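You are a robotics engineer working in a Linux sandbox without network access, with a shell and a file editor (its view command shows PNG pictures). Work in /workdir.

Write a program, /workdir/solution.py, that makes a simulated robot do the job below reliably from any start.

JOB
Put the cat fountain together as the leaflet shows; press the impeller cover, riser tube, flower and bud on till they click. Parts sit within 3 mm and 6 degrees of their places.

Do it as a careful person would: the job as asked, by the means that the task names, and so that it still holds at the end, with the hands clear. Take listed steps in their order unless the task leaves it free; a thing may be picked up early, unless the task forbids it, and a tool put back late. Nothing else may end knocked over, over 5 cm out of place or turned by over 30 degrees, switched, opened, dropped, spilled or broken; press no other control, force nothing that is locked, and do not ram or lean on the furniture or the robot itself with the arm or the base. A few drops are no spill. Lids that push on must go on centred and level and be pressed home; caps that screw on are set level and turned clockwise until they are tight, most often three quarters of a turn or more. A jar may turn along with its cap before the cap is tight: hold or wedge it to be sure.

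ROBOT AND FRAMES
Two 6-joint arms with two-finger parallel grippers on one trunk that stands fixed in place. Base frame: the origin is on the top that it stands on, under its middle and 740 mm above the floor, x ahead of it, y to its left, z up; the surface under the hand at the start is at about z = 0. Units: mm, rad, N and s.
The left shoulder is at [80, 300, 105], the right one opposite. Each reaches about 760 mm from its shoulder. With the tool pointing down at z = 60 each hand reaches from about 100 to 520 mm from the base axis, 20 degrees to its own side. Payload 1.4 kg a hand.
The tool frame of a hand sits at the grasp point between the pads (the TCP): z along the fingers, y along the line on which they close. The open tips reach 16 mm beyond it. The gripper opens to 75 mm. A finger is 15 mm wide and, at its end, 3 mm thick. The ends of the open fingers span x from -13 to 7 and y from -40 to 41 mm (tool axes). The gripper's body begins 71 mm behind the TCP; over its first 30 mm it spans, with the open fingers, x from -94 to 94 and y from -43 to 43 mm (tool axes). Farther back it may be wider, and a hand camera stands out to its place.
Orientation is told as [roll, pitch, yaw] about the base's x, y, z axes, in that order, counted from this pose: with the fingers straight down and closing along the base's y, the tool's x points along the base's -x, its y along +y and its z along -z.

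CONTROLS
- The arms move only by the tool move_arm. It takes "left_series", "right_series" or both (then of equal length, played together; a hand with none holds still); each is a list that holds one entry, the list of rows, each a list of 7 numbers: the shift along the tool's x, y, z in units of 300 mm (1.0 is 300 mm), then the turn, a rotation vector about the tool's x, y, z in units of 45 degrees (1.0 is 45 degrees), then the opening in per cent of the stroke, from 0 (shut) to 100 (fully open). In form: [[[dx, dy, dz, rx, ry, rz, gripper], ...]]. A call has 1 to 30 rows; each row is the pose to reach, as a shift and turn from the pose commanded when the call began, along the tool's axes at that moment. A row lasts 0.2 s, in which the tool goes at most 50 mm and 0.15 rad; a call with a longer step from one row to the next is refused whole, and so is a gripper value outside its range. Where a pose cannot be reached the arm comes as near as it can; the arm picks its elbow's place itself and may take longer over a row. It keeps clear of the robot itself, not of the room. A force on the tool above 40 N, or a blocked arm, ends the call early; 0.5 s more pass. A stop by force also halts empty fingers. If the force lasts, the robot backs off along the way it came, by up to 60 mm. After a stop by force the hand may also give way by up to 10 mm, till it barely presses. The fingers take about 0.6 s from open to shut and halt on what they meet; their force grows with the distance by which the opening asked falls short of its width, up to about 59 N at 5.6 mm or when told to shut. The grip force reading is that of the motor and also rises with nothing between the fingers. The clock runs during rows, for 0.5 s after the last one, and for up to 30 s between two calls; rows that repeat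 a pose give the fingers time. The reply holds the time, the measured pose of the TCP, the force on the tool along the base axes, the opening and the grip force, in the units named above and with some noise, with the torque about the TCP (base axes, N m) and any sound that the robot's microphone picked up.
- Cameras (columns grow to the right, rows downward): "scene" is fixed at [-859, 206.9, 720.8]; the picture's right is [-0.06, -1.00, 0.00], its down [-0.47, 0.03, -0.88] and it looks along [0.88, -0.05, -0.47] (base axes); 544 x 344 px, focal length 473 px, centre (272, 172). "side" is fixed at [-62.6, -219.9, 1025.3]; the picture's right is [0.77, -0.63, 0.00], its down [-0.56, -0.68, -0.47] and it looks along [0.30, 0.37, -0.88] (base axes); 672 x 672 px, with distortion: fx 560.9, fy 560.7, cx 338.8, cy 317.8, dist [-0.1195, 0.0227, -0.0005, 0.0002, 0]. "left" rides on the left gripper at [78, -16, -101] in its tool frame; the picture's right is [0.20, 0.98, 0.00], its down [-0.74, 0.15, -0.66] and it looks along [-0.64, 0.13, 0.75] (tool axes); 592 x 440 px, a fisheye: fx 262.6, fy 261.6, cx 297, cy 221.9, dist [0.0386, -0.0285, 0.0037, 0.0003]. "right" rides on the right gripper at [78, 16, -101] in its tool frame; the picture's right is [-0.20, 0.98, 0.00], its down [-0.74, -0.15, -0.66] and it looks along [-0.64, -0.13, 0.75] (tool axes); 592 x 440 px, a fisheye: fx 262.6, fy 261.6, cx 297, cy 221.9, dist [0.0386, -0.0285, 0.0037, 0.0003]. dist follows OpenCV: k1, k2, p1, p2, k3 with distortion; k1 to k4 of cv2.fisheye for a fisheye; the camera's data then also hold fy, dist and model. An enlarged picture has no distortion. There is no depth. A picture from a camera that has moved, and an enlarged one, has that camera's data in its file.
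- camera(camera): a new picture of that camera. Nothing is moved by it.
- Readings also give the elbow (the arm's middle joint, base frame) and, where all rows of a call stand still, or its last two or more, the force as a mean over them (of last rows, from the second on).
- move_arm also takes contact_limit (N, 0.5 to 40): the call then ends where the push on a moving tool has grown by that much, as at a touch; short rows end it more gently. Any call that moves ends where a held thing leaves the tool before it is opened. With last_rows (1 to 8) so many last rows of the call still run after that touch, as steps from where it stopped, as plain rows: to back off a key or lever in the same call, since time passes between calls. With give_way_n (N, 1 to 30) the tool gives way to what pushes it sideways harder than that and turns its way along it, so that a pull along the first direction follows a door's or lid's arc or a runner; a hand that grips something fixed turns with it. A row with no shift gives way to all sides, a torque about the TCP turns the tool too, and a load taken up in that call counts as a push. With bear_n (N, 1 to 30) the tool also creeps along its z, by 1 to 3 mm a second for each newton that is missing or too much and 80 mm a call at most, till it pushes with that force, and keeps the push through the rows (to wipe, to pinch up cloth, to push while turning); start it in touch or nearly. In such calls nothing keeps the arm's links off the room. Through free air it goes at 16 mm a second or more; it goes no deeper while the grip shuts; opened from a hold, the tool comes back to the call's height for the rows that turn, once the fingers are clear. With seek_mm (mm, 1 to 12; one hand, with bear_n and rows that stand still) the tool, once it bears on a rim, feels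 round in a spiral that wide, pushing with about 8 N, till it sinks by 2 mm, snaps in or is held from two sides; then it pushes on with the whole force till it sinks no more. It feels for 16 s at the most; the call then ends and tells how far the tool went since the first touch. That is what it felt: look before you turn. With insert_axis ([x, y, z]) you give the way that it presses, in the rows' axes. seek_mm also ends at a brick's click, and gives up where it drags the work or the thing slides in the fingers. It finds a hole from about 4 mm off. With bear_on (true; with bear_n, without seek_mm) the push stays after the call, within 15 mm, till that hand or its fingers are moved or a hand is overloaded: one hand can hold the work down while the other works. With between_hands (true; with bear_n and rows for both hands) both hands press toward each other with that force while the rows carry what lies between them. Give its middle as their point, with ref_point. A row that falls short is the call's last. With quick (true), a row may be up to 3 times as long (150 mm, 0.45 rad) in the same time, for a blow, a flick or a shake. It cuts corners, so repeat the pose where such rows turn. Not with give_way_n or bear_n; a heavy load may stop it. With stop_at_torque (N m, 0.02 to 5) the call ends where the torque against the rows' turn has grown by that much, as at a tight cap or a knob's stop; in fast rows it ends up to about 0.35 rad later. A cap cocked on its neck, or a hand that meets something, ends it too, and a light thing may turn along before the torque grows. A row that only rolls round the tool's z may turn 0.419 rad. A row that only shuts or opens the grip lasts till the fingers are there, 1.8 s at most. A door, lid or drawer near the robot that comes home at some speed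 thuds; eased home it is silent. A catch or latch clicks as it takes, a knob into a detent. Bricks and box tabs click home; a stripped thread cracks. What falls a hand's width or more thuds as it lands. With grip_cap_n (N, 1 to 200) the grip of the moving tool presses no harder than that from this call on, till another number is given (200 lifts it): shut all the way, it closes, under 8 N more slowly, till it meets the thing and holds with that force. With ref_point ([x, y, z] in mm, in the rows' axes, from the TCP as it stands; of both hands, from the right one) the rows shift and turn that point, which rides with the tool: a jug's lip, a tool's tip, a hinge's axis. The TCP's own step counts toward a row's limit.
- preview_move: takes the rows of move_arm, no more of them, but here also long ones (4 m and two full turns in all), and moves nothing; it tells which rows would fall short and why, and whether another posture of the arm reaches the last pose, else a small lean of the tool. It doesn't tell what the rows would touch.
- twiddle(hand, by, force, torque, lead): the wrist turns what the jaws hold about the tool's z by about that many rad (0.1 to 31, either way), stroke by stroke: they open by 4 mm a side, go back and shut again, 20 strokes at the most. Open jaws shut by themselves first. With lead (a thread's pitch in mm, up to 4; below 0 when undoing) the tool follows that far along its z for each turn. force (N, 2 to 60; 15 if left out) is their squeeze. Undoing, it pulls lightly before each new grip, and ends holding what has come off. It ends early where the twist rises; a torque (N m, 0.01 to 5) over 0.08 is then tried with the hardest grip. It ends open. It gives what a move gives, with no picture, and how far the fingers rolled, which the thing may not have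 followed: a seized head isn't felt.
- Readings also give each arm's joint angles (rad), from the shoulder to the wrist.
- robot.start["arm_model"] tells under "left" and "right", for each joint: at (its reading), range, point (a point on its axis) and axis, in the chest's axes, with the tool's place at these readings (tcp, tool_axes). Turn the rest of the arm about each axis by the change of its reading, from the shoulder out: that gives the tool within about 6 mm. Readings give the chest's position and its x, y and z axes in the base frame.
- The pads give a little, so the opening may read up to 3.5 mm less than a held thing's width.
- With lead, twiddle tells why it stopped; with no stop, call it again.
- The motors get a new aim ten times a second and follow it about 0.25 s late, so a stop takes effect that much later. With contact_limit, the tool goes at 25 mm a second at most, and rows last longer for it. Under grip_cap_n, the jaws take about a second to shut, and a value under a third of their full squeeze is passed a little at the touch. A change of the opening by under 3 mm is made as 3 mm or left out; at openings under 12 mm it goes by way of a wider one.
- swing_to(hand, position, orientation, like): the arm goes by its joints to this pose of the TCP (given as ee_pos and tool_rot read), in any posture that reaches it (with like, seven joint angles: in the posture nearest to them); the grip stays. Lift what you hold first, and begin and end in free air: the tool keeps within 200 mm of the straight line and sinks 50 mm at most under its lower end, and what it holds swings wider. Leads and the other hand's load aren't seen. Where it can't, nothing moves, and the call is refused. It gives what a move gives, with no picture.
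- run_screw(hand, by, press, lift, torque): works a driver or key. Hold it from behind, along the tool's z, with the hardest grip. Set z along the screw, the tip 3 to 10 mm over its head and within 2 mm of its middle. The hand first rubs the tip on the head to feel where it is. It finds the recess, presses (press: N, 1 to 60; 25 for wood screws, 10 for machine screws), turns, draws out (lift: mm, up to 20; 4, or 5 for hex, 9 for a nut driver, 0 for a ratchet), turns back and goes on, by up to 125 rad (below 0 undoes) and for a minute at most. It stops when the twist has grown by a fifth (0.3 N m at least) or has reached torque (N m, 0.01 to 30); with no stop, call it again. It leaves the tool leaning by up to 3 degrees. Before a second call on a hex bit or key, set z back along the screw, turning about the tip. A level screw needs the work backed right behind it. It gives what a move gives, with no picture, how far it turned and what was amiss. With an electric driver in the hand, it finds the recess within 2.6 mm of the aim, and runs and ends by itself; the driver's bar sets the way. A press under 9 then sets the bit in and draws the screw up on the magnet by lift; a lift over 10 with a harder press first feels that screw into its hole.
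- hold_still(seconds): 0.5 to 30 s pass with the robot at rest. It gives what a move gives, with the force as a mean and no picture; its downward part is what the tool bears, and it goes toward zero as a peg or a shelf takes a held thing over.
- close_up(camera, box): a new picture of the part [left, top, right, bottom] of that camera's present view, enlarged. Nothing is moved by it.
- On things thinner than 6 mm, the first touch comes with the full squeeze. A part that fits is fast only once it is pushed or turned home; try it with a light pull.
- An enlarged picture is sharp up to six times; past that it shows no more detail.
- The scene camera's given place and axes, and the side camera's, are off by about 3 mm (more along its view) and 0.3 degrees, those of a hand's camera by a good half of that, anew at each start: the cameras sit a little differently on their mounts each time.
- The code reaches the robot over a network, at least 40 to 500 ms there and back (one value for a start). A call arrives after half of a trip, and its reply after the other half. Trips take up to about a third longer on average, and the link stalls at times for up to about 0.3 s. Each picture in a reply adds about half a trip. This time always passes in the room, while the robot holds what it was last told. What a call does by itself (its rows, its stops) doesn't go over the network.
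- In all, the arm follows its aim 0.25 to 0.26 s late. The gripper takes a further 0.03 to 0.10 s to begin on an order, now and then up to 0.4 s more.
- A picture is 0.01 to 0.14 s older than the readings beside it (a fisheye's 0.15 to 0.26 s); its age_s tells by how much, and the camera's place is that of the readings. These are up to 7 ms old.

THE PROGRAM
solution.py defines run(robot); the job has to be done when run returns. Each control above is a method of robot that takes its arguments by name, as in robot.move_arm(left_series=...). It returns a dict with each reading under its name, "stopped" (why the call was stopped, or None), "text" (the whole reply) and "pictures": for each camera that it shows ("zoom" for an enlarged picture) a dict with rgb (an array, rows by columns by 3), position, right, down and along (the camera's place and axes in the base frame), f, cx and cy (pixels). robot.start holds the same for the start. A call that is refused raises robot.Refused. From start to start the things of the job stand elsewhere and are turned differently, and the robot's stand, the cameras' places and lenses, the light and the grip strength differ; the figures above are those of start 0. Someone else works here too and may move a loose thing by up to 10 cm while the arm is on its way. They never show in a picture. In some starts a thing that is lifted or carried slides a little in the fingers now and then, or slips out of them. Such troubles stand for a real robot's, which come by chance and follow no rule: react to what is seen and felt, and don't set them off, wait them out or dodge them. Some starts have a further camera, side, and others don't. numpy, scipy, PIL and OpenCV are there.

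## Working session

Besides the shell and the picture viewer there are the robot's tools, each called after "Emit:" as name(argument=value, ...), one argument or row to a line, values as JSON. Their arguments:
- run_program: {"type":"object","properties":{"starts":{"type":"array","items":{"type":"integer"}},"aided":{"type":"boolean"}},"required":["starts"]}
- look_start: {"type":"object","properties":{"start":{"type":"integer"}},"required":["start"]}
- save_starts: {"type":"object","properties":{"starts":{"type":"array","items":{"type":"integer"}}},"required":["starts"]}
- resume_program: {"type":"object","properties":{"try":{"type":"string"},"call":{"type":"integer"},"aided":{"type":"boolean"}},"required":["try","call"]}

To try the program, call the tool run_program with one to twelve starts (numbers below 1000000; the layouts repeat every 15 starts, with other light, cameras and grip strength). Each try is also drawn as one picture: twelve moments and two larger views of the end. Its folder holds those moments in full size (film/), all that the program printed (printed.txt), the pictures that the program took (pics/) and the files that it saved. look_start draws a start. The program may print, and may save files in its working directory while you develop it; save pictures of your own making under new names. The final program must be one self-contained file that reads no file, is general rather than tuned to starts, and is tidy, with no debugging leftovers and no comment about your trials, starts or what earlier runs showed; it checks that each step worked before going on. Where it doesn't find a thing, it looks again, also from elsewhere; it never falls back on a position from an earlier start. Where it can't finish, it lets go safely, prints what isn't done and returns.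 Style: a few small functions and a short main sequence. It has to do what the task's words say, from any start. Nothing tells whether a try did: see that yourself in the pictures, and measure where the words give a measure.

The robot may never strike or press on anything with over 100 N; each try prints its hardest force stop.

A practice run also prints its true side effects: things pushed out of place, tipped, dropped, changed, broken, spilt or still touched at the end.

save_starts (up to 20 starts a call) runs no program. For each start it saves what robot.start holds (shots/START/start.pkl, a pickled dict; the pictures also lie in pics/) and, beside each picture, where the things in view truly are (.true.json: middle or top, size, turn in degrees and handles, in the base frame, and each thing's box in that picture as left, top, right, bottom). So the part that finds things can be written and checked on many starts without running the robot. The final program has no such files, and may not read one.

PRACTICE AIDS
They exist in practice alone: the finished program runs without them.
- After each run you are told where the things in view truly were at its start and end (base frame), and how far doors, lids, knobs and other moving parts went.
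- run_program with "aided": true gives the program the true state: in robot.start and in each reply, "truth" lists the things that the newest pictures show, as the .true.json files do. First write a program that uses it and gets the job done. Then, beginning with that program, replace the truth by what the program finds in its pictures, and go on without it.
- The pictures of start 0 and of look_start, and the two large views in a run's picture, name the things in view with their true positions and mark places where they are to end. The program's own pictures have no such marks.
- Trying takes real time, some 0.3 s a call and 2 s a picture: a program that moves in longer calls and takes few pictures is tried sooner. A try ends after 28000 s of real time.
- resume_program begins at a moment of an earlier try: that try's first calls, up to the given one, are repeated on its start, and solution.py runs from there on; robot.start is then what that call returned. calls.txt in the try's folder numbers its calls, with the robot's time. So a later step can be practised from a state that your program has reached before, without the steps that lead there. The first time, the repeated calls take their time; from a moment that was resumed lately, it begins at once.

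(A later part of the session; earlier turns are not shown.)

```bash
cd /workdir; cat src/d_see.py src/e_plan.py
```

```text
# ---------------------------------------------------------------- measuring

# Shares of a spread within which a fit seeks, one after the other till it is content.
SEARCHES = [(1,) * 6, (0.3,) * 6, (0.3,) * 5 + (1,), (1, 1, 1, 0.3, 0.3, 0.3), (0.3,) * 4 + (1, 0.3), (0.3, 0.3, 0.3, 0.5, 0.5, 1)]


def edges_in(view, part, parts):
    """The part's edge points that the view shows, and their directions, in the part's frame."""
    points, along, facing = part.outline
    sight = unit(apply(inv(part.pose), view.pose[:3, 3]) - points)
    keep = np.flatnonzero(abs((facing * sight).sum(1)) <= np.where(facing[:, 2] > 0, 0.04, 0.066 * norm(sight[:, :2], axis=1)))
    keep = keep[view.shows(apply(part.pose, points[keep]))]
    keep = keep[in_sight(parts, apply(part.pose, points[keep]), view.pose[:3, 3])]
    return points[keep], (along + np.cross(facing, sight))[keep]


def trace(view, part, parts, reach):
    """Seeks up to reach mm across each of the part's edges for the four strongest steps in colour.

    Returns how each edge point moves with the part's pose, the steps' offsets (mm) and weights, and a pixel's size.
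    """
    points, along = edges_in(view, part, parts)
    spots = view.project(apply(part.pose, points))
    along = unit(view.project(apply(part.pose, points + 0.01 * along)) - spots)
    across = along[:, ::-1] * [1, -1]
    slope = np.stack([((view.project(apply(part.pose, points + 0.01 * e)) - spots) * across).sum(1) for e in np.eye(3)], 1)
    pixel, slope = 0.01 / norm(slope, axis=1), unit(slope)
    step = np.maximum(reach / 30 / pixel, 0.4)[:, None]
    image = view.tones(0.6 * max(np.median([*step.flat, 1]), 1.2))
    line = spots[:, None] + (step * np.arange(-32, 33))[..., None] * across[:, None]
    colour = sum(sample(image, line + k * (np.maximum(step, 1) * along)[:, None]) for k in (-1.5, 0, 1.5)) / 3
    change = norm(colour[:, 2:] - colour[:, :-2], axis=2)
    before, here, after = change[:, :-2], change[:, 1:-1], change[:, 2:]
    offset = (np.arange(-30, 31) + 0.5 * (after - before) / np.maximum(2 * here - before - after, 1e-6)) * step
    weight = here ** 2 / (here ** 2 + 0.2 ** 2) * (here > before) * (here >= after) * (abs(offset) < reach / pixel[:, None] + 2)
    best = np.argsort(-weight, axis=1)[:, :4]
    return (np.c_[slope, np.cross(points, slope)], np.take_along_axis(offset, best, 1) * pixel[:, None],
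            np.take_along_axis(weight, best, 1), pixel)


def likeness(part, view, parts, moves, blur):
    """For each of the moves of the part (twists in its frame), how well the view's edges run along its own."""
    points, along = edges_in(view, part, parts)
    points, along = points[::1 + len(points) // 250], along[::1 + len(points) // 250]
    turns = Rotation.from_rotvec(moves[:, 3:]).as_matrix().transpose(0, 2, 1)
    spots, ahead = (view.project(apply(part.pose, p @ turns + moves[:, None, :3])) for p in (points, points + 0.01 * along))
    size = max(blur * view.lens['f'] / norm(part.middle() - view.pose[:3, 3]), 0.7)
    grain = sample(cv2.GaussianBlur(view.grain(), (0, 0), size), spots) * size
    return ((grain @ [1, -1j]) * (unit(ahead - spots) @ [1, 1j]) ** 2).real.sum(1)


def settle(part, views, parts, start, basis, x):
    """Draws the part's edges onto the nearest in the views, from the pose start moved by basis @ x. Returns the share that is met."""
    part.pose = start @ pose(*(basis @ x).reshape(2, 3))
    for reach in (2.5, 1):
        slope, offset, weight, pixel = (np.concatenate(v) for v in zip(*(trace(v, part, parts, reach) for v in views)))
        if len(pixel) < 12:
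            return 0
        slope = slope @ np.array([twist(inv(part.pose) @ start @ pose(*(basis @ (x + 1e-4 * e)).reshape(2, 3))) for e in np.eye(6)]).T * 1e4
        offset, width = offset + (slope @ x)[:, None], np.hypot(reach / 12, 0.6 * pixel)
        for blur in (4, 4, 3, 3, 2, 2, 2, 2, 3):
            share = weight / (1 + ((offset - (slope @ x)[:, None]) / (blur * width[:, None])) ** 2) ** 2
            target, trust = offset[np.arange(len(share)), share.argmax(1)], share.max(1) / width ** 2 / 6
            x = np.linalg.solve(slope.T * trust @ slope + np.eye(6), slope.T @ (trust * target))
        part.pose = start @ pose(*(basis @ x).reshape(2, 3))
    return share.max(1).mean()


def fit(part, views, parts, spread, frame, searches=SEARCHES[:1]):
    """Moves the part till its edges lie on those in the views. Returns the share of them that is found there.

    spread tells how far it may be off: mm along and degrees about the axes of frame.
    """
    start, rng, parts = part.pose, np.random.default_rng(0), [part] + [p for p in parts if p is not part]
    F, found = inv(start) @ frame, (0, start)
    basis = np.array([twist(F @ pose(*(1e-4 * e).reshape(2, 3)) @ inv(F)) * 1e4
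                      for e in np.diag(np.r_[spread[:3], np.radians(spread[3:])])]).T
    for scope in np.array(searches):
        doubt, best = max(*(scope * spread)[:3], np.radians(max((scope * spread)[3:5])) * part.radius), np.zeros((1, 6))
        part.pose = start
        for size in (1, 0.3, 0.1)[:2 + (doubt > 2.5)]:
            tries = best + size * scope * rng.normal(size=(1 + int(2000 / len(views) / len(best)), *best.shape))
            tries = np.vstack([best, tries.reshape(-1, 6)])
            score = sum(likeness(part, view, parts, tries @ basis.T, max(doubt * size / 3, 0.25)) for view in views)
            best = tries[np.argsort(score.max() * (tries ** 2).sum(1) / 100 - score)[:10]]
        share = settle(part, views, parts, start, basis, best[0])
        found = max(found, (share, part.pose), key=lambda pair: pair[0])
        if found[0] > 0.62:
            break
    share, part.pose = found
    return share


def matches(views):
    """Features that two views share: the two views' numbers and the two rays, for each."""
    sift, features, found = cv2.SIFT_create(1200, contrastThreshold=0.02), [], []
    for view in views:
        keys, codes = sift.detectAndCompute(cv2.cvtColor(view.rgb, cv2.COLOR_RGB2GRAY), None)
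        ways = rays(view.lens, np.array([key.pt for key in keys]) - 0.25)
        keep = view.shows(apply(view.pose, ways))
        features.append((ways[keep], np.sqrt(codes / codes.sum(1, keepdims=True))[keep]))
    for (i, (u, a)), (j, (v, b)) in itertools.combinations(enumerate(features), 2):
        if min(len(u), len(v)) < 8:
            continue
        alike = a @ b.T
        other, (second, first) = alike.argmax(1), 1 - np.sort(alike, 1)[:, -2:].T
        v = v[other]
        skew = np.cross(u @ views[i].pose[:3, :3].T, v @ views[j].pose[:3, :3].T) @ unit((views[i].pose - views[j].pose)[:3, 3])
        good = (first < 0.6 * second) & (alike.argmax(0)[other] == np.arange(len(u))) & (abs(skew) < 0.2)
        found += [(i, j, p, q) for p, q in zip(u[good], v[good])]
    return [np.array(column) for column in zip(*found)]


def calibrate(arms, views):
    """Finds the arms' errors: those with which the rays to shared features meet."""
    i, j, u, v = matches(views)
    crowd = 1 + np.bincount(i * len(views) + j)[i * len(views) + j] / 15

    def misses(x):
        for arm, sizes in zip(arms, x.reshape(2, -1)):
            arm.correct(sizes)
        for view in views:
            view.pose = view.arm.hand(view.links) @ view.arm.mount
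        C = np.array([view.pose for view in views])
        p, q, base = np.einsum('nab,nb->na', C[i, :3, :3], u), np.einsum('nab,nb->na', C[j, :3, :3], v), (C[i] - C[j])[:, :3, 3]
        return (np.cross(p, q) * base).sum(1) / np.hypot(norm(np.cross(base, p), axis=1), norm(np.cross(base, q), axis=1))

    x = np.zeros(36)
    for scale in np.r_[np.geomspace(0.08, 0.002, 22), [0.002] * 4]:
        miss = misses(x)
        slope = np.array([misses(x + 1e-4 * e) - miss for e in np.eye(36)]) * 1e4
        trust = 1 / (1 + (miss / scale) ** 2) ** 2 / scale ** 2 / crowd
        x -= np.linalg.solve(slope * trust @ slope.T + np.eye(36), slope @ (trust * miss) + x)
    return int((abs(misses(x)) < 0.003).sum())


# ---------------------------------------------------------------- planning

# Where a part is gripped: the spot (x, y, height of the fingertips), the width there, the force, the headings that fit.
# A rough hold serves only to fetch the part from afar.
Hold = collections.namedtuple('Hold', 'spot width force headings rough', defaults=((0,), False))
HOLDS = {
    'pump': [Hold((0, 0, 13), 42, 40, (0, 180)), Hold((9, 0, 13), 42, 40, (180,)), Hold((21, 0, 31.5), 12, 55, range(0, 360, 30), True),
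             Hold((21, 0, 70), 18, 55, range(0, 360, 30))],
    'impeller': [Hold((0, 0, 17), 19.5, 25)],
    'cover': [Hold((0, 0, 5), 32, 50)],
    'sleeve': [Hold((0, 0, 7), 47, 5)],
    'tube': [Hold((0, 0, 34), 18, 55)],
    'deck': [Hold((0, 0, 9.5), 32, 55, range(0, 180, 15))],
    'filter': [Hold((0, 0, 8), 49, 25), Hold((-3, 0, 9), 49, 25, rough=True)],
    'dish': [Hold((0, 0, 11.5), 32, 55, range(0, 180, 15))],
    'flower': [Hold((0, 0, 20), 12, 55)],
    'bud': [Hold((0, 0, 2.5), 23, 50)],
}
Grasp = collections.namedtuple('Grasp', 'arm pose width force rough cost aside', defaults=(0,))


def grasps(arm, part):
    """The ways to hold the part, with the hand's pose in the part's frame.

    A toppled part is taken by the very tips. Close to the arm's foot the hand leans far inward and stands aside,
    so that one finger sweeps the part to the other.
    """
    toppled = lean_of(part.pose) > 25
    tilts = (-53, -46, -39, -32, -20, 0, 20, 32, 39, 46, 53, *range(70, 291, 20)) if toppled else \
        (0, 6, 12, 18, 24, 32, 40, 46, 49, 51, 52, 53, -10, -20, -30, INWARD)
    for spot, width, force, headings, rough in (hold for hold in HOLDS[part.kind] if hold.spot[2] < part.height):
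        for heading, tilt in itertools.product(headings, tilts):
            t = np.radians(tilt)
            rise, back = (3, 13) if toppled else (8 * np.cos(t) + 6 * abs(np.sin(t)), 8)
            G = place(*spot, np.radians(heading)) @ pose((3, 0, rise + 1.6) if tilt == INWARD else rise * UP, (0, -t, 0))
            for aside in (34.5 - width / 2, width / 2 - 34.5) if tilt == INWARD else [0]:
                yield Grasp(arm, G @ place(z=back), width, force, rough or abs(tilt) > 32,
                            0 if toppled else (tilt / 15) ** 2 + 4 * rough, aside)


def all_grasps(arms, part):
    return dict(enumerate(grasp for arm in arms for grasp in grasps(arm, part)))


def gap(grasp):
    return min(grasp.width + 18 + 2 * abs(grasp.aside), 75)


def crowding(arm, q, T, balls, things):
    """How near the arm comes to the things and the table with its hand at T; infinite if it touches."""
    hand, (shoulder, links) = np.c_[apply(T, balls[:, :3]), balls[:, 3]], np.split(arm.arm_balls(q), [3])
    own, other = np.vstack([hand, links]), arm.other.parked
    room = np.minimum(distance(things, own[:, :3], 70), own[:, 2])
    room = np.minimum(room, (cdist(own[:, :3], other[:, :3]) - other[:, 3] - 15).min(1))
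    room[:len(hand)] = np.minimum(room[:len(hand)], cdist(hand[:, :3], links[:3, :3]).min(1) - 45)
    room -= own[:, 3]
    at_shoulder = distance([thing for thing in things if thing.kind != 'foot'], shoulder[:, :3]).min() - 46.5
    if min(room.min(), at_shoulder) < 0:
        return np.inf
    return 12 * np.exp(-(room + 14 * (norm(own[:, :3] - T[:3, 3], axis=1) < 45)).min() / 7) + 5 * np.exp(-at_shoulder / 1.5)


def strain(q):
    """How near a posture lies to the ends of the wrist's travel and of the arm's reach."""
    return (q[5] / 1.8) ** 4 + q[4] ** 2 + 4 * np.exp((q[3] - LIMITS[1, 3]) / 0.08) + 30 * np.exp((STRAIGHT - q[2]) / 0.15)


def hidden(part, eye, things):
    """From 0 to 1, how much one of the large things comes between the part and the eye."""
    return 1 - max(distance([thing for thing in things if thing.radius > 60], np.linspace(part.middle(), eye, 40)[8:], 12).min(), 0) / 12


def raised(arm, T, height):
    """The pose that far above T. Close to the arm's foot it also lies farther out, clear of the upper arm."""
    out = (T - arm.foot)[:3, 3] * [1, 1, 0]
    return pose(height * (UP + 0.7 * unit(out) * (norm(out) < 125))) @ T


def best_turn(grasp, part, T, lift, things):
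    """The best of the hand's poses that hold the part at T, as (cost, pose); it has to be free to rise by lift."""
    arm, best, balls, count = grasp.arm, (np.inf, None), grasp.arm.hand_balls(gap(grasp)), TURNS.get(part.kind, 24)
    others, aside, part = [thing for thing in things if thing is not part], place(y=grasp.aside * (T is part.pose)), part.at(T)
    for k in range(count):
        hand = T @ place(yaw=2 * np.pi * k / count) @ grasp.pose @ aside
        cost = 5 * sum(norm((hand - failed)[:3, 3]) < 60 and norm((hand - failed)[:3, :3]) < 0.7 for failed in arm.failures)
        for P, worth in (raised(arm, hand, lift), 15), (hand, 6):
            q = arm.solve(P, 0.045)
            cost += np.inf if q is None else strain(q)
            if cost < best[0]:
                cost += crowding(arm, q, P, balls, [*others, part]) + worth * hidden(part, (P @ arm.mount)[:3, 3], others)
        if cost < best[0] and arm.allows(q, gap(grasp)):
            best = cost, hand
    return best


def options(candidates, part, T, lift, things):
    """Those of the numbered grasps that work at T, each with its cost and the hand's pose."""
    found = {k: best_turn(grasp, part, T, lift, things) for k, grasp in candidates.items()}
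    return {k: way for k, way in found.items() if way[1] is not None}


def hover(arm, T, height):
    """The pose that far above T, or as far above as the arm gets."""
    return next((P for P in (raised(arm, T, z) for z in np.arange(height, 0, -2)) if arm.solve(P, 0.01) is not None), T)


def column(arm, T, balls, level):
    """Postures that raise the hand from T till all of it is above the level, leaning outward where it has to."""
    path = []
    for _ in range(60):
        if (apply(T, balls[:, :3])[:, 2] - balls[:, 3]).min() > level:
            break
        q = arm.solve(raised(arm, T, 15))
        if q is None:
            T = pose(T[:3, 3], 0.04 * unit(np.cross((T - arm.foot)[:3, 3], UP))) @ pose(-T[:3, 3]) @ T
        else:
            T, path = raised(arm, T, 15), path + [q]
    return path


def route(arm, goal, things):
    """Postures that lead up and over everything, and those that then lead down to the goal."""
    balls, rng = arm.hand_balls(max(arm.grip, arm.opening)), np.random.default_rng(0)
    if arm.load:
        points = apply(arm.held, arm.load.outline[0][::1 + len(arm.load.outline[0]) // 150])
        balls, things = np.vstack([balls, np.c_[points, 0 * points[:, 0]]]), [thing for thing in things if thing is not arm.load]

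    def crowd(q):
        return crowding(arm, q, arm.hand(arm.links(q)), balls, things)

    def climb(T):
        path = column(arm, T, balls, max(thing.top() for thing in things if thing.height < 100) + 25)
        return [q for k, q in itertools.takewhile(lambda step: step[0] < 2 or crowd(step[1]) < np.inf, enumerate(path))]

    if arm.solve(goal, 0) is None:
        raise Trouble('the %s arm does not reach' % arm.name)
    up, down = [arm.q] + climb(arm.hand()), climb(goal)[::-1] + [arm.solve(goal, 0)]
    a, b = up[-1], down[0]
    ends = [(q, min(crowd(q), 12)) for q in (a, b)]
    for attempt in range(400):
        pull, scatter = rng.random() * min(attempt / 8, 1) * np.array([0, 1, 1, 1, 1, 0]), min(attempt / 200, 0.5)
        stops = [a, *(q + pull * (PARK - q) + scatter * rng.normal(size=6) for q in (0.85 * a + 0.15 * b, 0.15 * a + 0.85 * b)), b]
        stops[1:3] = np.clip(stops[1:3], LIMITS[0] + 0.03, LIMITS[1] - 0.03)
        path = [q for u, v in zip(stops, stops[1:]) for q in between(u, v, 0.6)]
        if all(crowd(q) <= max(0.5 + attempt / 100, *(1.2 * c for end, c in ends if norm(q - end) < 0.25), 0) for q in path[:-1]):
            return up[1:] + path, down[1:]
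    raise Trouble('the %s arm finds no free way' % arm.name)


def free_spots(part, things, table, near):
    """Upright poses on the table with room for the part, the roomy ones near the given point first."""
    size = part.radius if lean_of(part.pose) > 25 else norm(part.outline[0][:, :2], axis=1).max()
    room = distance([thing for thing in things if thing is not part], table + 5 * UP, size + 50) - size
    order = np.argsort(norm(table - near, axis=1) - 6 * room)
    taken = []
    for point in table[order][room[order] > 15]:
        if all(norm(point - other) > 45 for other in taken):
            taken.append(point)
            yield from (place(*point, yaw_of(part.pose) + turn) for turn in (0, 1, -1, 2, -2)[:5 if part.kind in TURNS else 1])


def cheapest(every, here, there, weight):
    """The cost and the number of the best grasp that works both here and there."""
    return min([(here[k][0] + there[k][0] + weight * every[k].cost, k) for k in here if k in there], default=(np.inf, None))


def plan_carry(arms, part, seat, lift, things, table):
    """The next carry on an upright part's way to its seat: the grasp, the hand's pose, and a stop on the table if one is needed."""
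    every = all_grasps(arms, part)
    first = options(every, part, part.pose, 30, things)
    last = options({k: grasp for k, grasp in every.items() if not grasp.rough}, part, seat, lift, things)
    if not first or not last:
        raise Trouble('no hand reaches the %s' % (part.kind if last else 'place of the ' + part.kind))
    ranks = [sorted((way[0] + weight * every[k].cost, k) for k, way in ways.items())[:10] for ways, weight in ((first, 1), (last, 3))]
    (cost, choice), stop = cheapest(every, first, last, 3), None
    for count, spot in enumerate(free_spots(part, things, table, 0.7 * seat[:3, 3] + 0.3 * part.pose[:3, 3])):
        if cost < DETOUR + ranks[0][0][0] + ranks[1][0][0] + 1 + count / 3:
            break
        there = options({k: every[k] for _, k in ranks[0] + ranks[1]}, part, spot, 30, things)
        (to, k), (on, _) = cheapest(every, first, there, 1), cheapest(every, there, last, 3)
        if DETOUR + to + on < cost:
            cost, choice, stop = DETOUR + to + on, k, spot
    if choice is None:
        raise Trouble('there is no way to bring the %s to its place' % part.kind)
    return every[choice], first[choice][1], stop


def plan_righting(arms, part, things, table):
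    """A carry that stands a toppled part up, or nearly so, or else lays it down where it can be stood up."""
    every = all_grasps(arms, part)
    first = options(every, part, part.pose, 30, things)
    steep = {k: grasp for k, grasp in every.items() if lean_of(grasp.pose) < 54}
    spots = list(itertools.islice(free_spots(part, things, table, part.middle() * [0, 0.5, 0] + [380, 0, 0]), 12))
    found = []
    for angle, turn, extra in [(0, 0, 0), *((20, turn, 10) for turn in range(6) if part.height < 25),
                               *((TIPPED.get(part.kind, 0), turn, 25) for turn in range(6))]:
        for spot in spots if min(found, default=[np.inf])[0] > extra + 10 else ():
            stop = spot @ place(yaw=turn) @ part.resting(angle)
            cost, k = cheapest(every, first, options({k: every[k] for k in first}, part, stop, 30, things), 0)
            if k is not None and (angle < 25 or options(steep, part, stop, 30, things)):
                found.append((cost + extra, len(found), k, stop))
    if not found:
        raise Trouble('there is no way to stand the %s up' % part.kind)
    _, _, k, stop = min(found)
    return every[k], first[k][1], stop


def far_holds(part):
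    """Ways to pinch a far part with the hand rolled so that its camera clears the table, each with its cost.

    A way lists the hand's poses and openings up to the pinch, and last those for letting go. They are told from the table
    under the part's middle, with x ahead. The flower is taken by a petal, the sleeve by its near wall.
    """
    edge = part.kind if part.kind in ('flower', 'sleeve') and lean_of(part.pose) < 25 else None
    width, top = min(hold.width for hold in HOLDS[part.kind]) + 10, np.ptp(part.points()[:, 2])
    for tilt, roll, side in grid((56, 60, 63, 66, 72, 80), [1.57] if edge else (0.35, 0.6, 0.75, 0.9, 1.2), (1, -1)):
        z = 17 * np.sin(np.radians(tilt))
        tips = {'flower': [(-38, z + 2, 28), (-31, z + 1.4, 28), (-16, z - 3, 28), (-16, z, 28)],
                'sleeve': [(-30, 21, 21), (-14.5, 19, 21), (-14.5, 9, 21), (-33, 10, 21), (-26.5, 7, 11), (-28, 9, 30)],
                None: [(-4, 1.7 * top, width), (-2, 1.4 * top, width), (4, 0.55 * top, width), (4, 0.55 * top, width)]}[edge]
        tilts = np.radians([tilt] * (len(tips) - 1) + [52 if edge == 'sleeve' else tilt])
        way = [(pose((x, 0, z), (0, -t, 0)) @ place(z=16, yaw=roll * side), opening) for (x, z, opening), t in zip(tips, tilts)]
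        yield way, 4 * roll + {'flower': abs(tilt - 66) / 7, 'sleeve': tilt - 56, None: max(tilt - 66, 0) / 3}[edge]


def plan_drag(arm, part, things):
    """How to draw a part nearer that is too far off to be grasped: the hand's way and the pull; None if it cannot be done."""
    x, y, _ = part.middle() - arm.base[:3, 3]
    ahead = place(*part.middle()[:2], part.points()[:, 2].min(), np.arctan2(y, x))
    others, best = [thing for thing in things if thing is not part], (np.inf, None)
    for way, extra in far_holds(part):
        for heading, bearing, end in grid((0, -0.3, 0.3), (0, -0.5, 0.5), (-60, -20)):
            hands, balls = [ahead @ place(yaw=heading) @ hand for hand, _ in way], arm.hand_balls(way[0][1])
            pull = (ahead @ place(yaw=bearing))[:3, 0] * (end + min(REACH - np.hypot(x, y), 0)) / np.cos(bearing)
            cost = np.inf if any(arm.solve(hand, 0) is None for hand in hands) else extra + 2 * abs(heading) + 2 * abs(bearing) + end / 10
            for shift in (pose(share * pull + (5 - ahead[2, 3]) * UP) for share in np.linspace(0, 1, 5) if cost < best[0]):
                hand, room = shift @ hands[2], distance(others, apply(shift, part.points())).min()
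                q = arm.solve(hand) if room > 8 else None
                cost += np.inf if q is None else (strain(q) + crowding(arm, q, hand, balls, others) + 100 / room) / 3
            if cost < best[0]:
                best = cost, ([(hand, opening) for hand, (_, opening) in zip(hands, way)], pull)
    return best[1]


def remoteness(arms, part):
    return min(norm(part.middle() - arm.base[:3, 3]) for arm in arms)


def too_far(arms, part, things, due):
    """Whether the part lies beyond the arms' grasp. If it is due to be taken, what stands in the way counts too."""
    away = remoteness(arms, part)
    return away > REACH or due and away > REACH - 100 and not options(all_grasps(arms, part), part, part.pose, 30, things)


def leeway(arm, start, goal, host):
    """How near the load comes to the host on the hand's straight way from the start to the goal."""
    return min(distance([arm.load.at(arm.hand(arm.links(q)) @ arm.held)], host.points()).min() for q in arm.line(goal, 6, start))


def lookout(arm, goal, host, things):
    """A pose near the goal from which the load does not hide the top of its host. Leaning outward, the hand gets higher."""
    balls, others = arm.hand_balls(arm.opening), [thing for thing in things if thing is not arm.load]
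    mouth = apply(host.pose, host.height * UP) + 12 * unit(grid((-1, 0, 1), (-1, 0, 1), [0])) + UP
    outward, high = unit(np.cross((goal - arm.foot)[:3, 3], UP)), hover(arm, goal, 28)
    moves = grid(*[np.arange(-165, 166, 15)] * 2, (18, 28, 45), (0, 0.12, 0.24))
    for *shift, lean in sorted(moves, key=lambda v: norm(v[:2]) + 2 * abs(v[2] - 28) + 400 * v[3]):
        T = pose(goal[:3, 3] + shift, lean * outward) @ pose(-goal[:3, 3]) @ goal
        q, load, seen = arm.solve(T), arm.load.at(T @ arm.held), apply(inv(T @ arm.mount), mouth)
        if (q is not None and apply(inv(T), mouth)[:, 0].max() < 0 and framed(arm.lens(), seen, 15).all()
                and in_sight([load], mouth, (T @ arm.mount)[:3, 3]).all() and distance(others, load.points()).min() > 10
                and crowding(arm, q, T, balls, others) < 4 and leeway(arm, T, high, host) > 11):
            return T
    return hover(arm, goal, 40)


REACH = 675                                            # mm from its foot up to which an arm grasps what is on the table
INWARD = -38                                           # degrees, the farthest that a hand leans toward its own foot
DETOUR = 8
PARK = np.array([0.6, -0.4, 0.15, -0.15, 0, 0])
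SURVEY = [(0, -0.1, -0.2, -0.15, 0, 0), (0.6, -0.47, 0.28, -0.31, 0.1, -1.1), (0.16, -0.33, -0.27, -0.12, 0.17, -1.9),
          (-0.76, -0.2, 0.25, -0.2, 0.67, -1.9), (-0.6, -0.2, 0, -0.15, -0.3, -0.3), (-0.34, -0.26, 0.07, -0.23, 0.26, 1.2),
          (0.6, -0.3, 0.2, -0.2, -0.6, 1.85), (-0.55, 0.5, -1.08, -0.12, 0.21, 1.9), (-0.83, -0.06, 0, -0.3, -0.27, 1.85),
          (-0.89, -0.03, 0.06, -0.28, 0.37, 1.6)]
# gates: the heights over its seat at which a part has to get past a rim.
Step = collections.namedtuple('Step', 'kind host seat gates clicks', defaults=(False,))
STEPS = [Step('pump', 'basin', (-21, 0, 8), [8]), Step('impeller', 'pump', (-15, 0, 19), [16.5]),
         Step('cover', 'pump', (-15, 0, 30), [17, 5.5], True), Step('sleeve', 'cover', (0, 0, 0), [20.8]),
         Step('tube', 'pump', (21, 0, 30), [14], True), Step('deck', 'tube', (0, 0, 28), [62, 30, 8]),
         Step('filter', 'deck', (-54, 0, 4), [5]), Step('filter', 'deck', (54, 0, 4), [5]),
         Step('dish', 'tube', (0, 0, 52), [36, 6]), Step('flower', 'tube', (0, 0, 82), [12.5], True),
         Step('bud', 'flower', (0, 0, 22), [7.5], True)]
TRUNK = disc(50, 0, 70) + disc(34, 70, 600)
FOOT = slab(76, 204, 0, 0, 22) + disc(55, 22, 150)
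```

```bash
cd /workdir; cat src/f_find.py; cat harness.py exps.py; cat sm.sh lg.sh s12.py; cat ed.py; tail -5 ev4.log; ps aux | grep python | head
```

```text
# ---------------------------------------------------------------- finding

# The logarithms of red to green, green to blue and green, less those of the table's wood.
WOOD, PALE, BLACK, BLUE, GREEN, YELLOW, SKY = range(7)
PALETTE = np.array([(0, 0, 0), (-0.22, -0.31, 0.35), (-0.22, -0.32, -0.75), (-0.68, -0.72, -0.1), (-0.58, 0.55, 0),
                    (-0.04, 0.75, 0.5), (-0.42, -0.4, 0.5)])
LOOKS = {'basin': (88, PALE), 'dish': (10, PALE, SKY, BLACK), 'deck': (3, PALE, SKY), 'tube': (50, GREEN), 'stand': (3, SKY),
         'pump': (17, BLACK), 'filter': (10, BLACK), 'flower': (17, PALE), 'sleeve': (17, BLUE), 'cover': (10, PALE),
         'bud': (10, YELLOW), 'impeller': (17, PALE), 'leaflet': (3, PALE)}     # the height at which each shows best; its colours


def tint(rgb):
    return np.log(rgb + 6.0) @ [[1, 0, 0], [-1, 1, 1], [0, -1, 0]]


def wood_tint(views):
    points = grid(np.arange(100, 500, 15), np.arange(-400, 400, 15), [0])
    tints = np.vstack([tint(sample(view.rgb, view.project(points[view.shows(points)]))) for view in views])
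    return np.median(tints[tints[:, :2].sum(1) > 0.45], axis=0)


class Chart:
    """A map of the table: which colours the views show at each spot, at any height."""

    def __init__(self, views, low=(-120, -900), high=(930, 900), cell=3):
        self.views, self.cell, self.layers = views, cell, {}
        self.area = np.dstack(np.meshgrid(*(np.arange(a, b, cell) for a, b in zip(low, high)), [0.0], indexing='ij'))
        scale = np.array([1, 0.7, 0.15])
        self.colours = [cdist((tint(view.rgb).reshape(-1, 3) - view.arm.wood) * scale, PALETTE * scale).argmin(1)
                        .reshape(view.rgb.shape[:2]) for view in views]
        wood = cv2.morphologyEx(np.uint8(self.layer(3)[..., WOOD] > 0.5), cv2.MORPH_OPEN, np.ones((7, 7)))
        border = max(cv2.findContours(wood, cv2.RETR_EXTERNAL, cv2.CHAIN_APPROX_SIMPLE)[0], key=cv2.contourArea)
        self.table = stamp(0 * wood, border[:, 0, ::-1])

    def layer(self, z):
        if z not in self.layers:
            points = self.area.reshape(-1, 3) + z * UP
            votes = np.zeros((len(points), len(PALETTE)), np.float32)
            for view, colours in zip(self.views, self.colours):
                shown = np.flatnonzero(view.shows(points))
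                column, row = np.rint(view.project(points[shown])).astype(int).T
                votes[shown, colours[row, column]] += (norm(points[shown] - view.pose[:3, 3], axis=1) / 400) ** -3
            self.layers[z] = (votes / (votes.sum(1, keepdims=True) + 0.2)).reshape(*self.area.shape[:2], -1)
        return self.layers[z]

    def spots(self):
        """Points before the robot that lie well within the table's edges."""
        inner = cv2.distanceTransform(self.table, cv2.DIST_L2, 3) * self.cell > 125
        points = self.area[::8, ::8][inner[::8, ::8]]
        return points[(points[:, 0] > 110) & (points[:, 0] < 560) & (abs(points[:, 1]) < 510)]

    def guesses(self, part, z, colours, others, count):
        """The likeliest poses of a part that rests as this one does: its colour within its outline, bare ground around."""
        layer, taken = self.layer(z), np.zeros(self.area.shape[:2], np.uint8)
        for thing in others:
            if (part.kind, thing.kind) != ('tube', 'stand'):
                stamp(taken, (thing.points() - self.area[0, 0]) / self.cell)
        ground = layer[..., WOOD] + layer[..., SKY] * (part.kind == 'tube')
        bare = np.maximum(np.minimum(ground * 3, 1), taken)
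        filled = self.table * (1 - bare) * np.minimum(layer[..., colours].sum(2) * 3, 1)
        size, band = int(part.radius / self.cell) + 8, np.ones((2 * round(8 / self.cell) + 1,) * 2)
        turns = [0] if part.kind not in TURNS and abs(part.pose[2, 2]) > 0.99 else np.arange(0, np.pi, max(6 / part.radius, 0.05))
        scores = []
        for turn in turns:
            inside = stamp(np.zeros((2 * size + 1,) * 2, np.float32), apply(place(yaw=turn), part.points()) / self.cell + size)
            beside = cv2.dilate(inside, band) - inside
            scores.append(cv2.filter2D(filled, -1, inside / inside.sum()) ** 2 * cv2.filter2D(bare, -1, beside / beside.sum()) ** 3)
        score, turn = np.max(scores, 0), np.take(turns, np.argmax(scores, 0))
        for _ in range(count):
            best = np.unravel_index(score.argmax(), score.shape)
            yield score[best], place(*self.area[best], turn[best]) @ part.pose
            score[norm(self.area - self.area[best], axis=2) < part.radius] = -1

    def apart(self, part, view, others):
        """From 0 to 1, how far the view shows the part standing free, with bare table round its outline."""
        colours = self.colours[self.views.index(view)]
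        bare, inside = np.float32(colours == WOOD), stamp(np.zeros(colours.shape, np.uint8), view.project(part.points())[:, ::-1])
        for points in (thing.points()[view.shows(thing.points())] for thing in others):
            bare = np.maximum(bare, 0.75 * stamp(0 * inside, view.project(points)[:, ::-1])) if len(points) else bare
        beside = abs(cv2.distanceTransform(1 - inside, cv2.DIST_L2, 3) - 3) < 1.5
        return bare[beside].sum() / (beside.sum() + 1)


def stamp(image, points):
    return cv2.fillConvexPoly(image, cv2.convexHull(np.int32(points[:, 1::-1] * 16)), 1, shift=4)


def best_views(part, views, things, count):
    def worth(view):
        return len(edges_in(view, part, [part] + things)[0]) / norm(part.middle() - view.pose[:3, 3]) ** 2

    return sorted(views, key=worth)[-count:]


def find(model, chart, things, angles=(0,), inside=()):
    """The model at the pose that the chart and its views show best, tipped by one of the angles, or None."""
    best, kind = (0.015, None), model.kind
    own = list({colour for part in (model, *inside) for colour in LOOKS[part.kind][1:]})
    for (colours, trust), angle in itertools.product([(own, 1), (slice(PALE, None), 0.1)], (90,) if kind == 'leaflet' else angles):
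        rest = model.at(place(z=6 * (kind == 'tube' and not angle)) @ model.resting(angle))
        z = min(LOOKS[kind][0], 10 if angle else np.inf)
        for score, T in chart.guesses(rest, z, colours, things, 8):
            if trust * score * 0.7 < best[0]:
                break
            views, pivot = best_views(model.at(T), chart.views, things, 4), T @ inv(rest.pose)
            for turn in (0, np.pi)[:1 + (TURNS.get(kind) == 1 or kind in TIPPED and angle > 0)]:
                part = model.at(pivot @ place(yaw=turn) @ rest.pose)
                share = fit(part, views, things, *part.doubt(5), [(1,) * 6, (2, 2, 1, 1, 1, 1)])
                free = np.mean([chart.apart(part, view, things) for view in views]) if part.height < 50 and part.radius < 50 else 1
                worth = trust * score * share ** 2 * free ** 3 * (0.8 if angle else 1)
                if worth > best[0] and (kind == 'leaflet' or share > SURE and distance(things, part.middle()[None]) > 3):
                    best = worth, part
    return best[1]


"""dev harness: logging, checkpoints, overlays"""
import sys,os,pickle,time,traceback,cv2,numpy as np,dev,fountain as F
S={}
def note(*w): print(S['r'].n,*[round(float(x),2) if isinstance(x,(float,np.floating)) else x for x in w])
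def tr(kind,near):
    ts=[t for n,ts in S['r'].truth.items() for t in ts if dev.NAMES.get(n)==kind]
    return min(ts,key=lambda t:np.linalg.norm(near-t['centre'])) if ts else None
def patch():
    F.note=note;fit=F.fit
    def fit2(part,views,parts,spread,*a,**k):
        if views[0].lens.get('model')=='fisheye':
            q=fit(part,views,parts,spread,*a,**k)
            if spread[0]==3 and q<.5:note('  check',part.kind,q,len(views))
            return q
        b=part.pose;q=fit(part,views,parts,spread,*a,**k);t=tr(part.kind,part.middle())
        note('  fit',part.kind,q,'moved',F.twist(F.inv(b)@part.pose)*[1,1,1,57,57,57],*(('err',part.middle()-t['centre'],'true',t['centre'],t['tilt']) if t else ()))
        v=views[-1];pickle.dump(dict(n=S['r'].n,kind=part.kind,q=q,pose=part.pose,before=b,spread=spread,cam=v.pose,clear=np.packbits(v.clear),lens=dev.pack({'pictures':{0:v.lens}}),truth=t,held=spread[1]==1 and spread[0]>1,opening=v.opening,hand=v.arm.hand(),others=[(p.kind,p.pose) for p in parts if p is not part and p.kind in F.SHAPES]),open('fits.pkl','ab'))
        cv2.imwrite('f%03d_%s.jpg'%(S['r'].n,part.kind),dev.overlay(views[-1],[part]+[p for p in parts if p is not part],only=[part],gamma=.7));return q
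    F.fit=fit2
class P(pickle.Pickler):
    def persistent_id(s,o): return 'r' if o is S['r'] else None
class U(pickle.Unpickler):
    def persistent_load(s,i): return S['r']
def save(job):
    with open('ck%03d.pkl'%S['r'].n,'wb') as f:P(f).dump((job,S['r'].n,S['r'].truth,dev.pack(S['r'].start)))
def begin(robot,ck=None):
    sys.stdout=open('out.txt','w',buffering=1);np.set_printoptions(precision=1);S['r']=r=dev.Logged(robot);patch()
    if robot.start['time_s']>0:
        C=[U(open('/workdir/runs/'+c,'rb')).load() for c in ck.split()]
        job,r.n,r.truth,st=min(C,key=lambda c:sum(np.linalg.norm(np.subtract(a.reply[a.name+'_ee_pos'],robot.start[a.name+'_ee_pos'])) for a in c[0].arms));r.start=dev.unpack(st)
        job.sightings=getattr(job,'sightings',3*bool(job.seated))
        for a in job.arms:
            a.failures=getattr(a,'failures',[])
            if (a.lead[1]-a.lead[0]).mean()>.015:a.lead,a.kick=np.zeros((2,6)),F.KICK
        for p in job.things:
            if p.kind in F.SHAPES:p.__init__(p.kind,p.pose)
        return r,job
    return r,None
def truth_parts(r):
    return [F.Part(dev.NAMES[n],dev.tpose(t),F.LEAFLET if n=='leaflet' else None) for n,ts in r.truth.items() for t in ts]
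"""dev only: provoked troubles"""
import os,numpy as np,fountain as F,harness as H
from fountain import *
def install(job):
    N=int(os.getcwd().split('start')[-1]);X=eval(open('/workdir/exp.txt').read()).get(N,'');done=set();slide=Job.slide;nxt=Job.fit_next
    def once(c):
        if c in X and c not in done:done.add(c);H.note('EXP',c);return True
    def slide2(s,arm,seat,h):
        on=arm.load.kind=='deck' and h==34
        if on and once('t'):
            z=(arm.load.pose-seat)[2,3];R=pose(turn=.06*place(yaw=N*2.4)[:3,0])
            arm.follow(arm.lines([arm.holding(seat@place(z=k)@R) for k in(z,h)],2));H.note('tilted',(arm.load.pose-seat)[:3,3],lean_of(arm.load.pose))
        slide(s,arm,seat,h)
        if on and once('w'):raise Trouble('provoked')
        if on and once('s'):slide(s,arm,seat,72);raise Trouble('provoked')
    def nxt2(s):
        if len(s.seated)==3 and once('c') or len(s.seated)==5 and once('u'):
            p=s.seated[-1];a=next(a for a in s.arms if abs(a.q-PARK*a.mirror).max()>.1);T=best_turn(a.grasp,p,p.pose.copy(),20,s.things)[1]
            s.travel(a,hover(a,T,40));a.follow(a.line(T,5));a.fingers(0,grip_cap_n=50)
            a.follow(a.lines([place(z=16)@T,place(5,5,16)@T,place(5,5,9)@T],2));a.fingers(gap(a.grasp));s.rise(a,150)
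        nxt(s)
    Job.slide=slide2;Job.fit_next=nxt2
#!/bin/bash
# one line per try: the steps that had troubles
for d in runs/$1*; do r=$(basename $d); echo -n "${r#*start}: "; ./lg.sh $r | grep -E "==|TROUBLE|Setback|END" | grep --no-group-separator -B1 -E "TROUBLE|Setback|END" | sed 's/ == / /; s/ False//; s/ left / L/; s/ right / R/; s/\.0//; s/ \[.*\]/>/; s/TROUBLE/!!/; s/Setback:/!!/; s/ the / /g' | tr '\n' ';'; echo; done
#!/bin/bash
sed 's/  */ /g; s/\.0\([],]\)/\1/g; s/\[ /[/g; s/,//g; s/\. / /g; s/ \[\]//; s/ \]/]/g; s/\([[ -]\)0\./\1./g' runs/$1/out.txt | awk -v a=${2:-0} -v b=${3:-99999} '$1+0>0{n=$1} n>=a && n<=b' | cut -c1-150
import glob,re,numpy as np,collections
np.set_printoptions(precision=1,suppress=True,linewidth=170)
D=collections.defaultdict(list)
for f in sorted(glob.glob('runs/04[1238]*/out.txt')+glob.glob('runs/038*/out.txt')):
    for m in re.finditer(r'fit (\w+) (\S+) .*true \[.*, (.*)\.0\] (\d+)\n\d+ off \[(.*?)\]',open(f).read()):
        if float(m.group(2))>.53:v=np.array(m.group(5).split(),float);D[m.group(1)].append([np.hypot(*v[:2]),v[2],np.hypot(*v[3:5]),int(m.group(4))])
for k,v in D.items():v=np.sort(v,0);print(k,len(v),'xy',v[-3:,0],'z',v[:2,1],v[-3:,1],'lean',v[-4:,2],'true',v[-3:,3])
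def sub(f,*pairs):
    s=open(f).read()
    for a,b in zip(pairs[::2],pairs[1::2]):
        assert a in s,a;s=s.replace(a,b)
    open(f,'w').write(s)
def block(f,start,end,new):
    s=open(f).read();i=s.index(start);j=s.index(end,i+1) if end else len(s);open(f,'w').write(s[:i]+new+s[j:])
041_start93 81 []
041_start92 84 []
041_start91 62 []
041_start90 60 []
041_start89 62 []
agent    14003  0.0  0.0   3528  2412 ?        SN   12:12   0:00 xargs -P1 -n4 python ev4.py
agent    14523  0.0  0.0   4320  2628 ?        S    13:04   0:00 grep python
```

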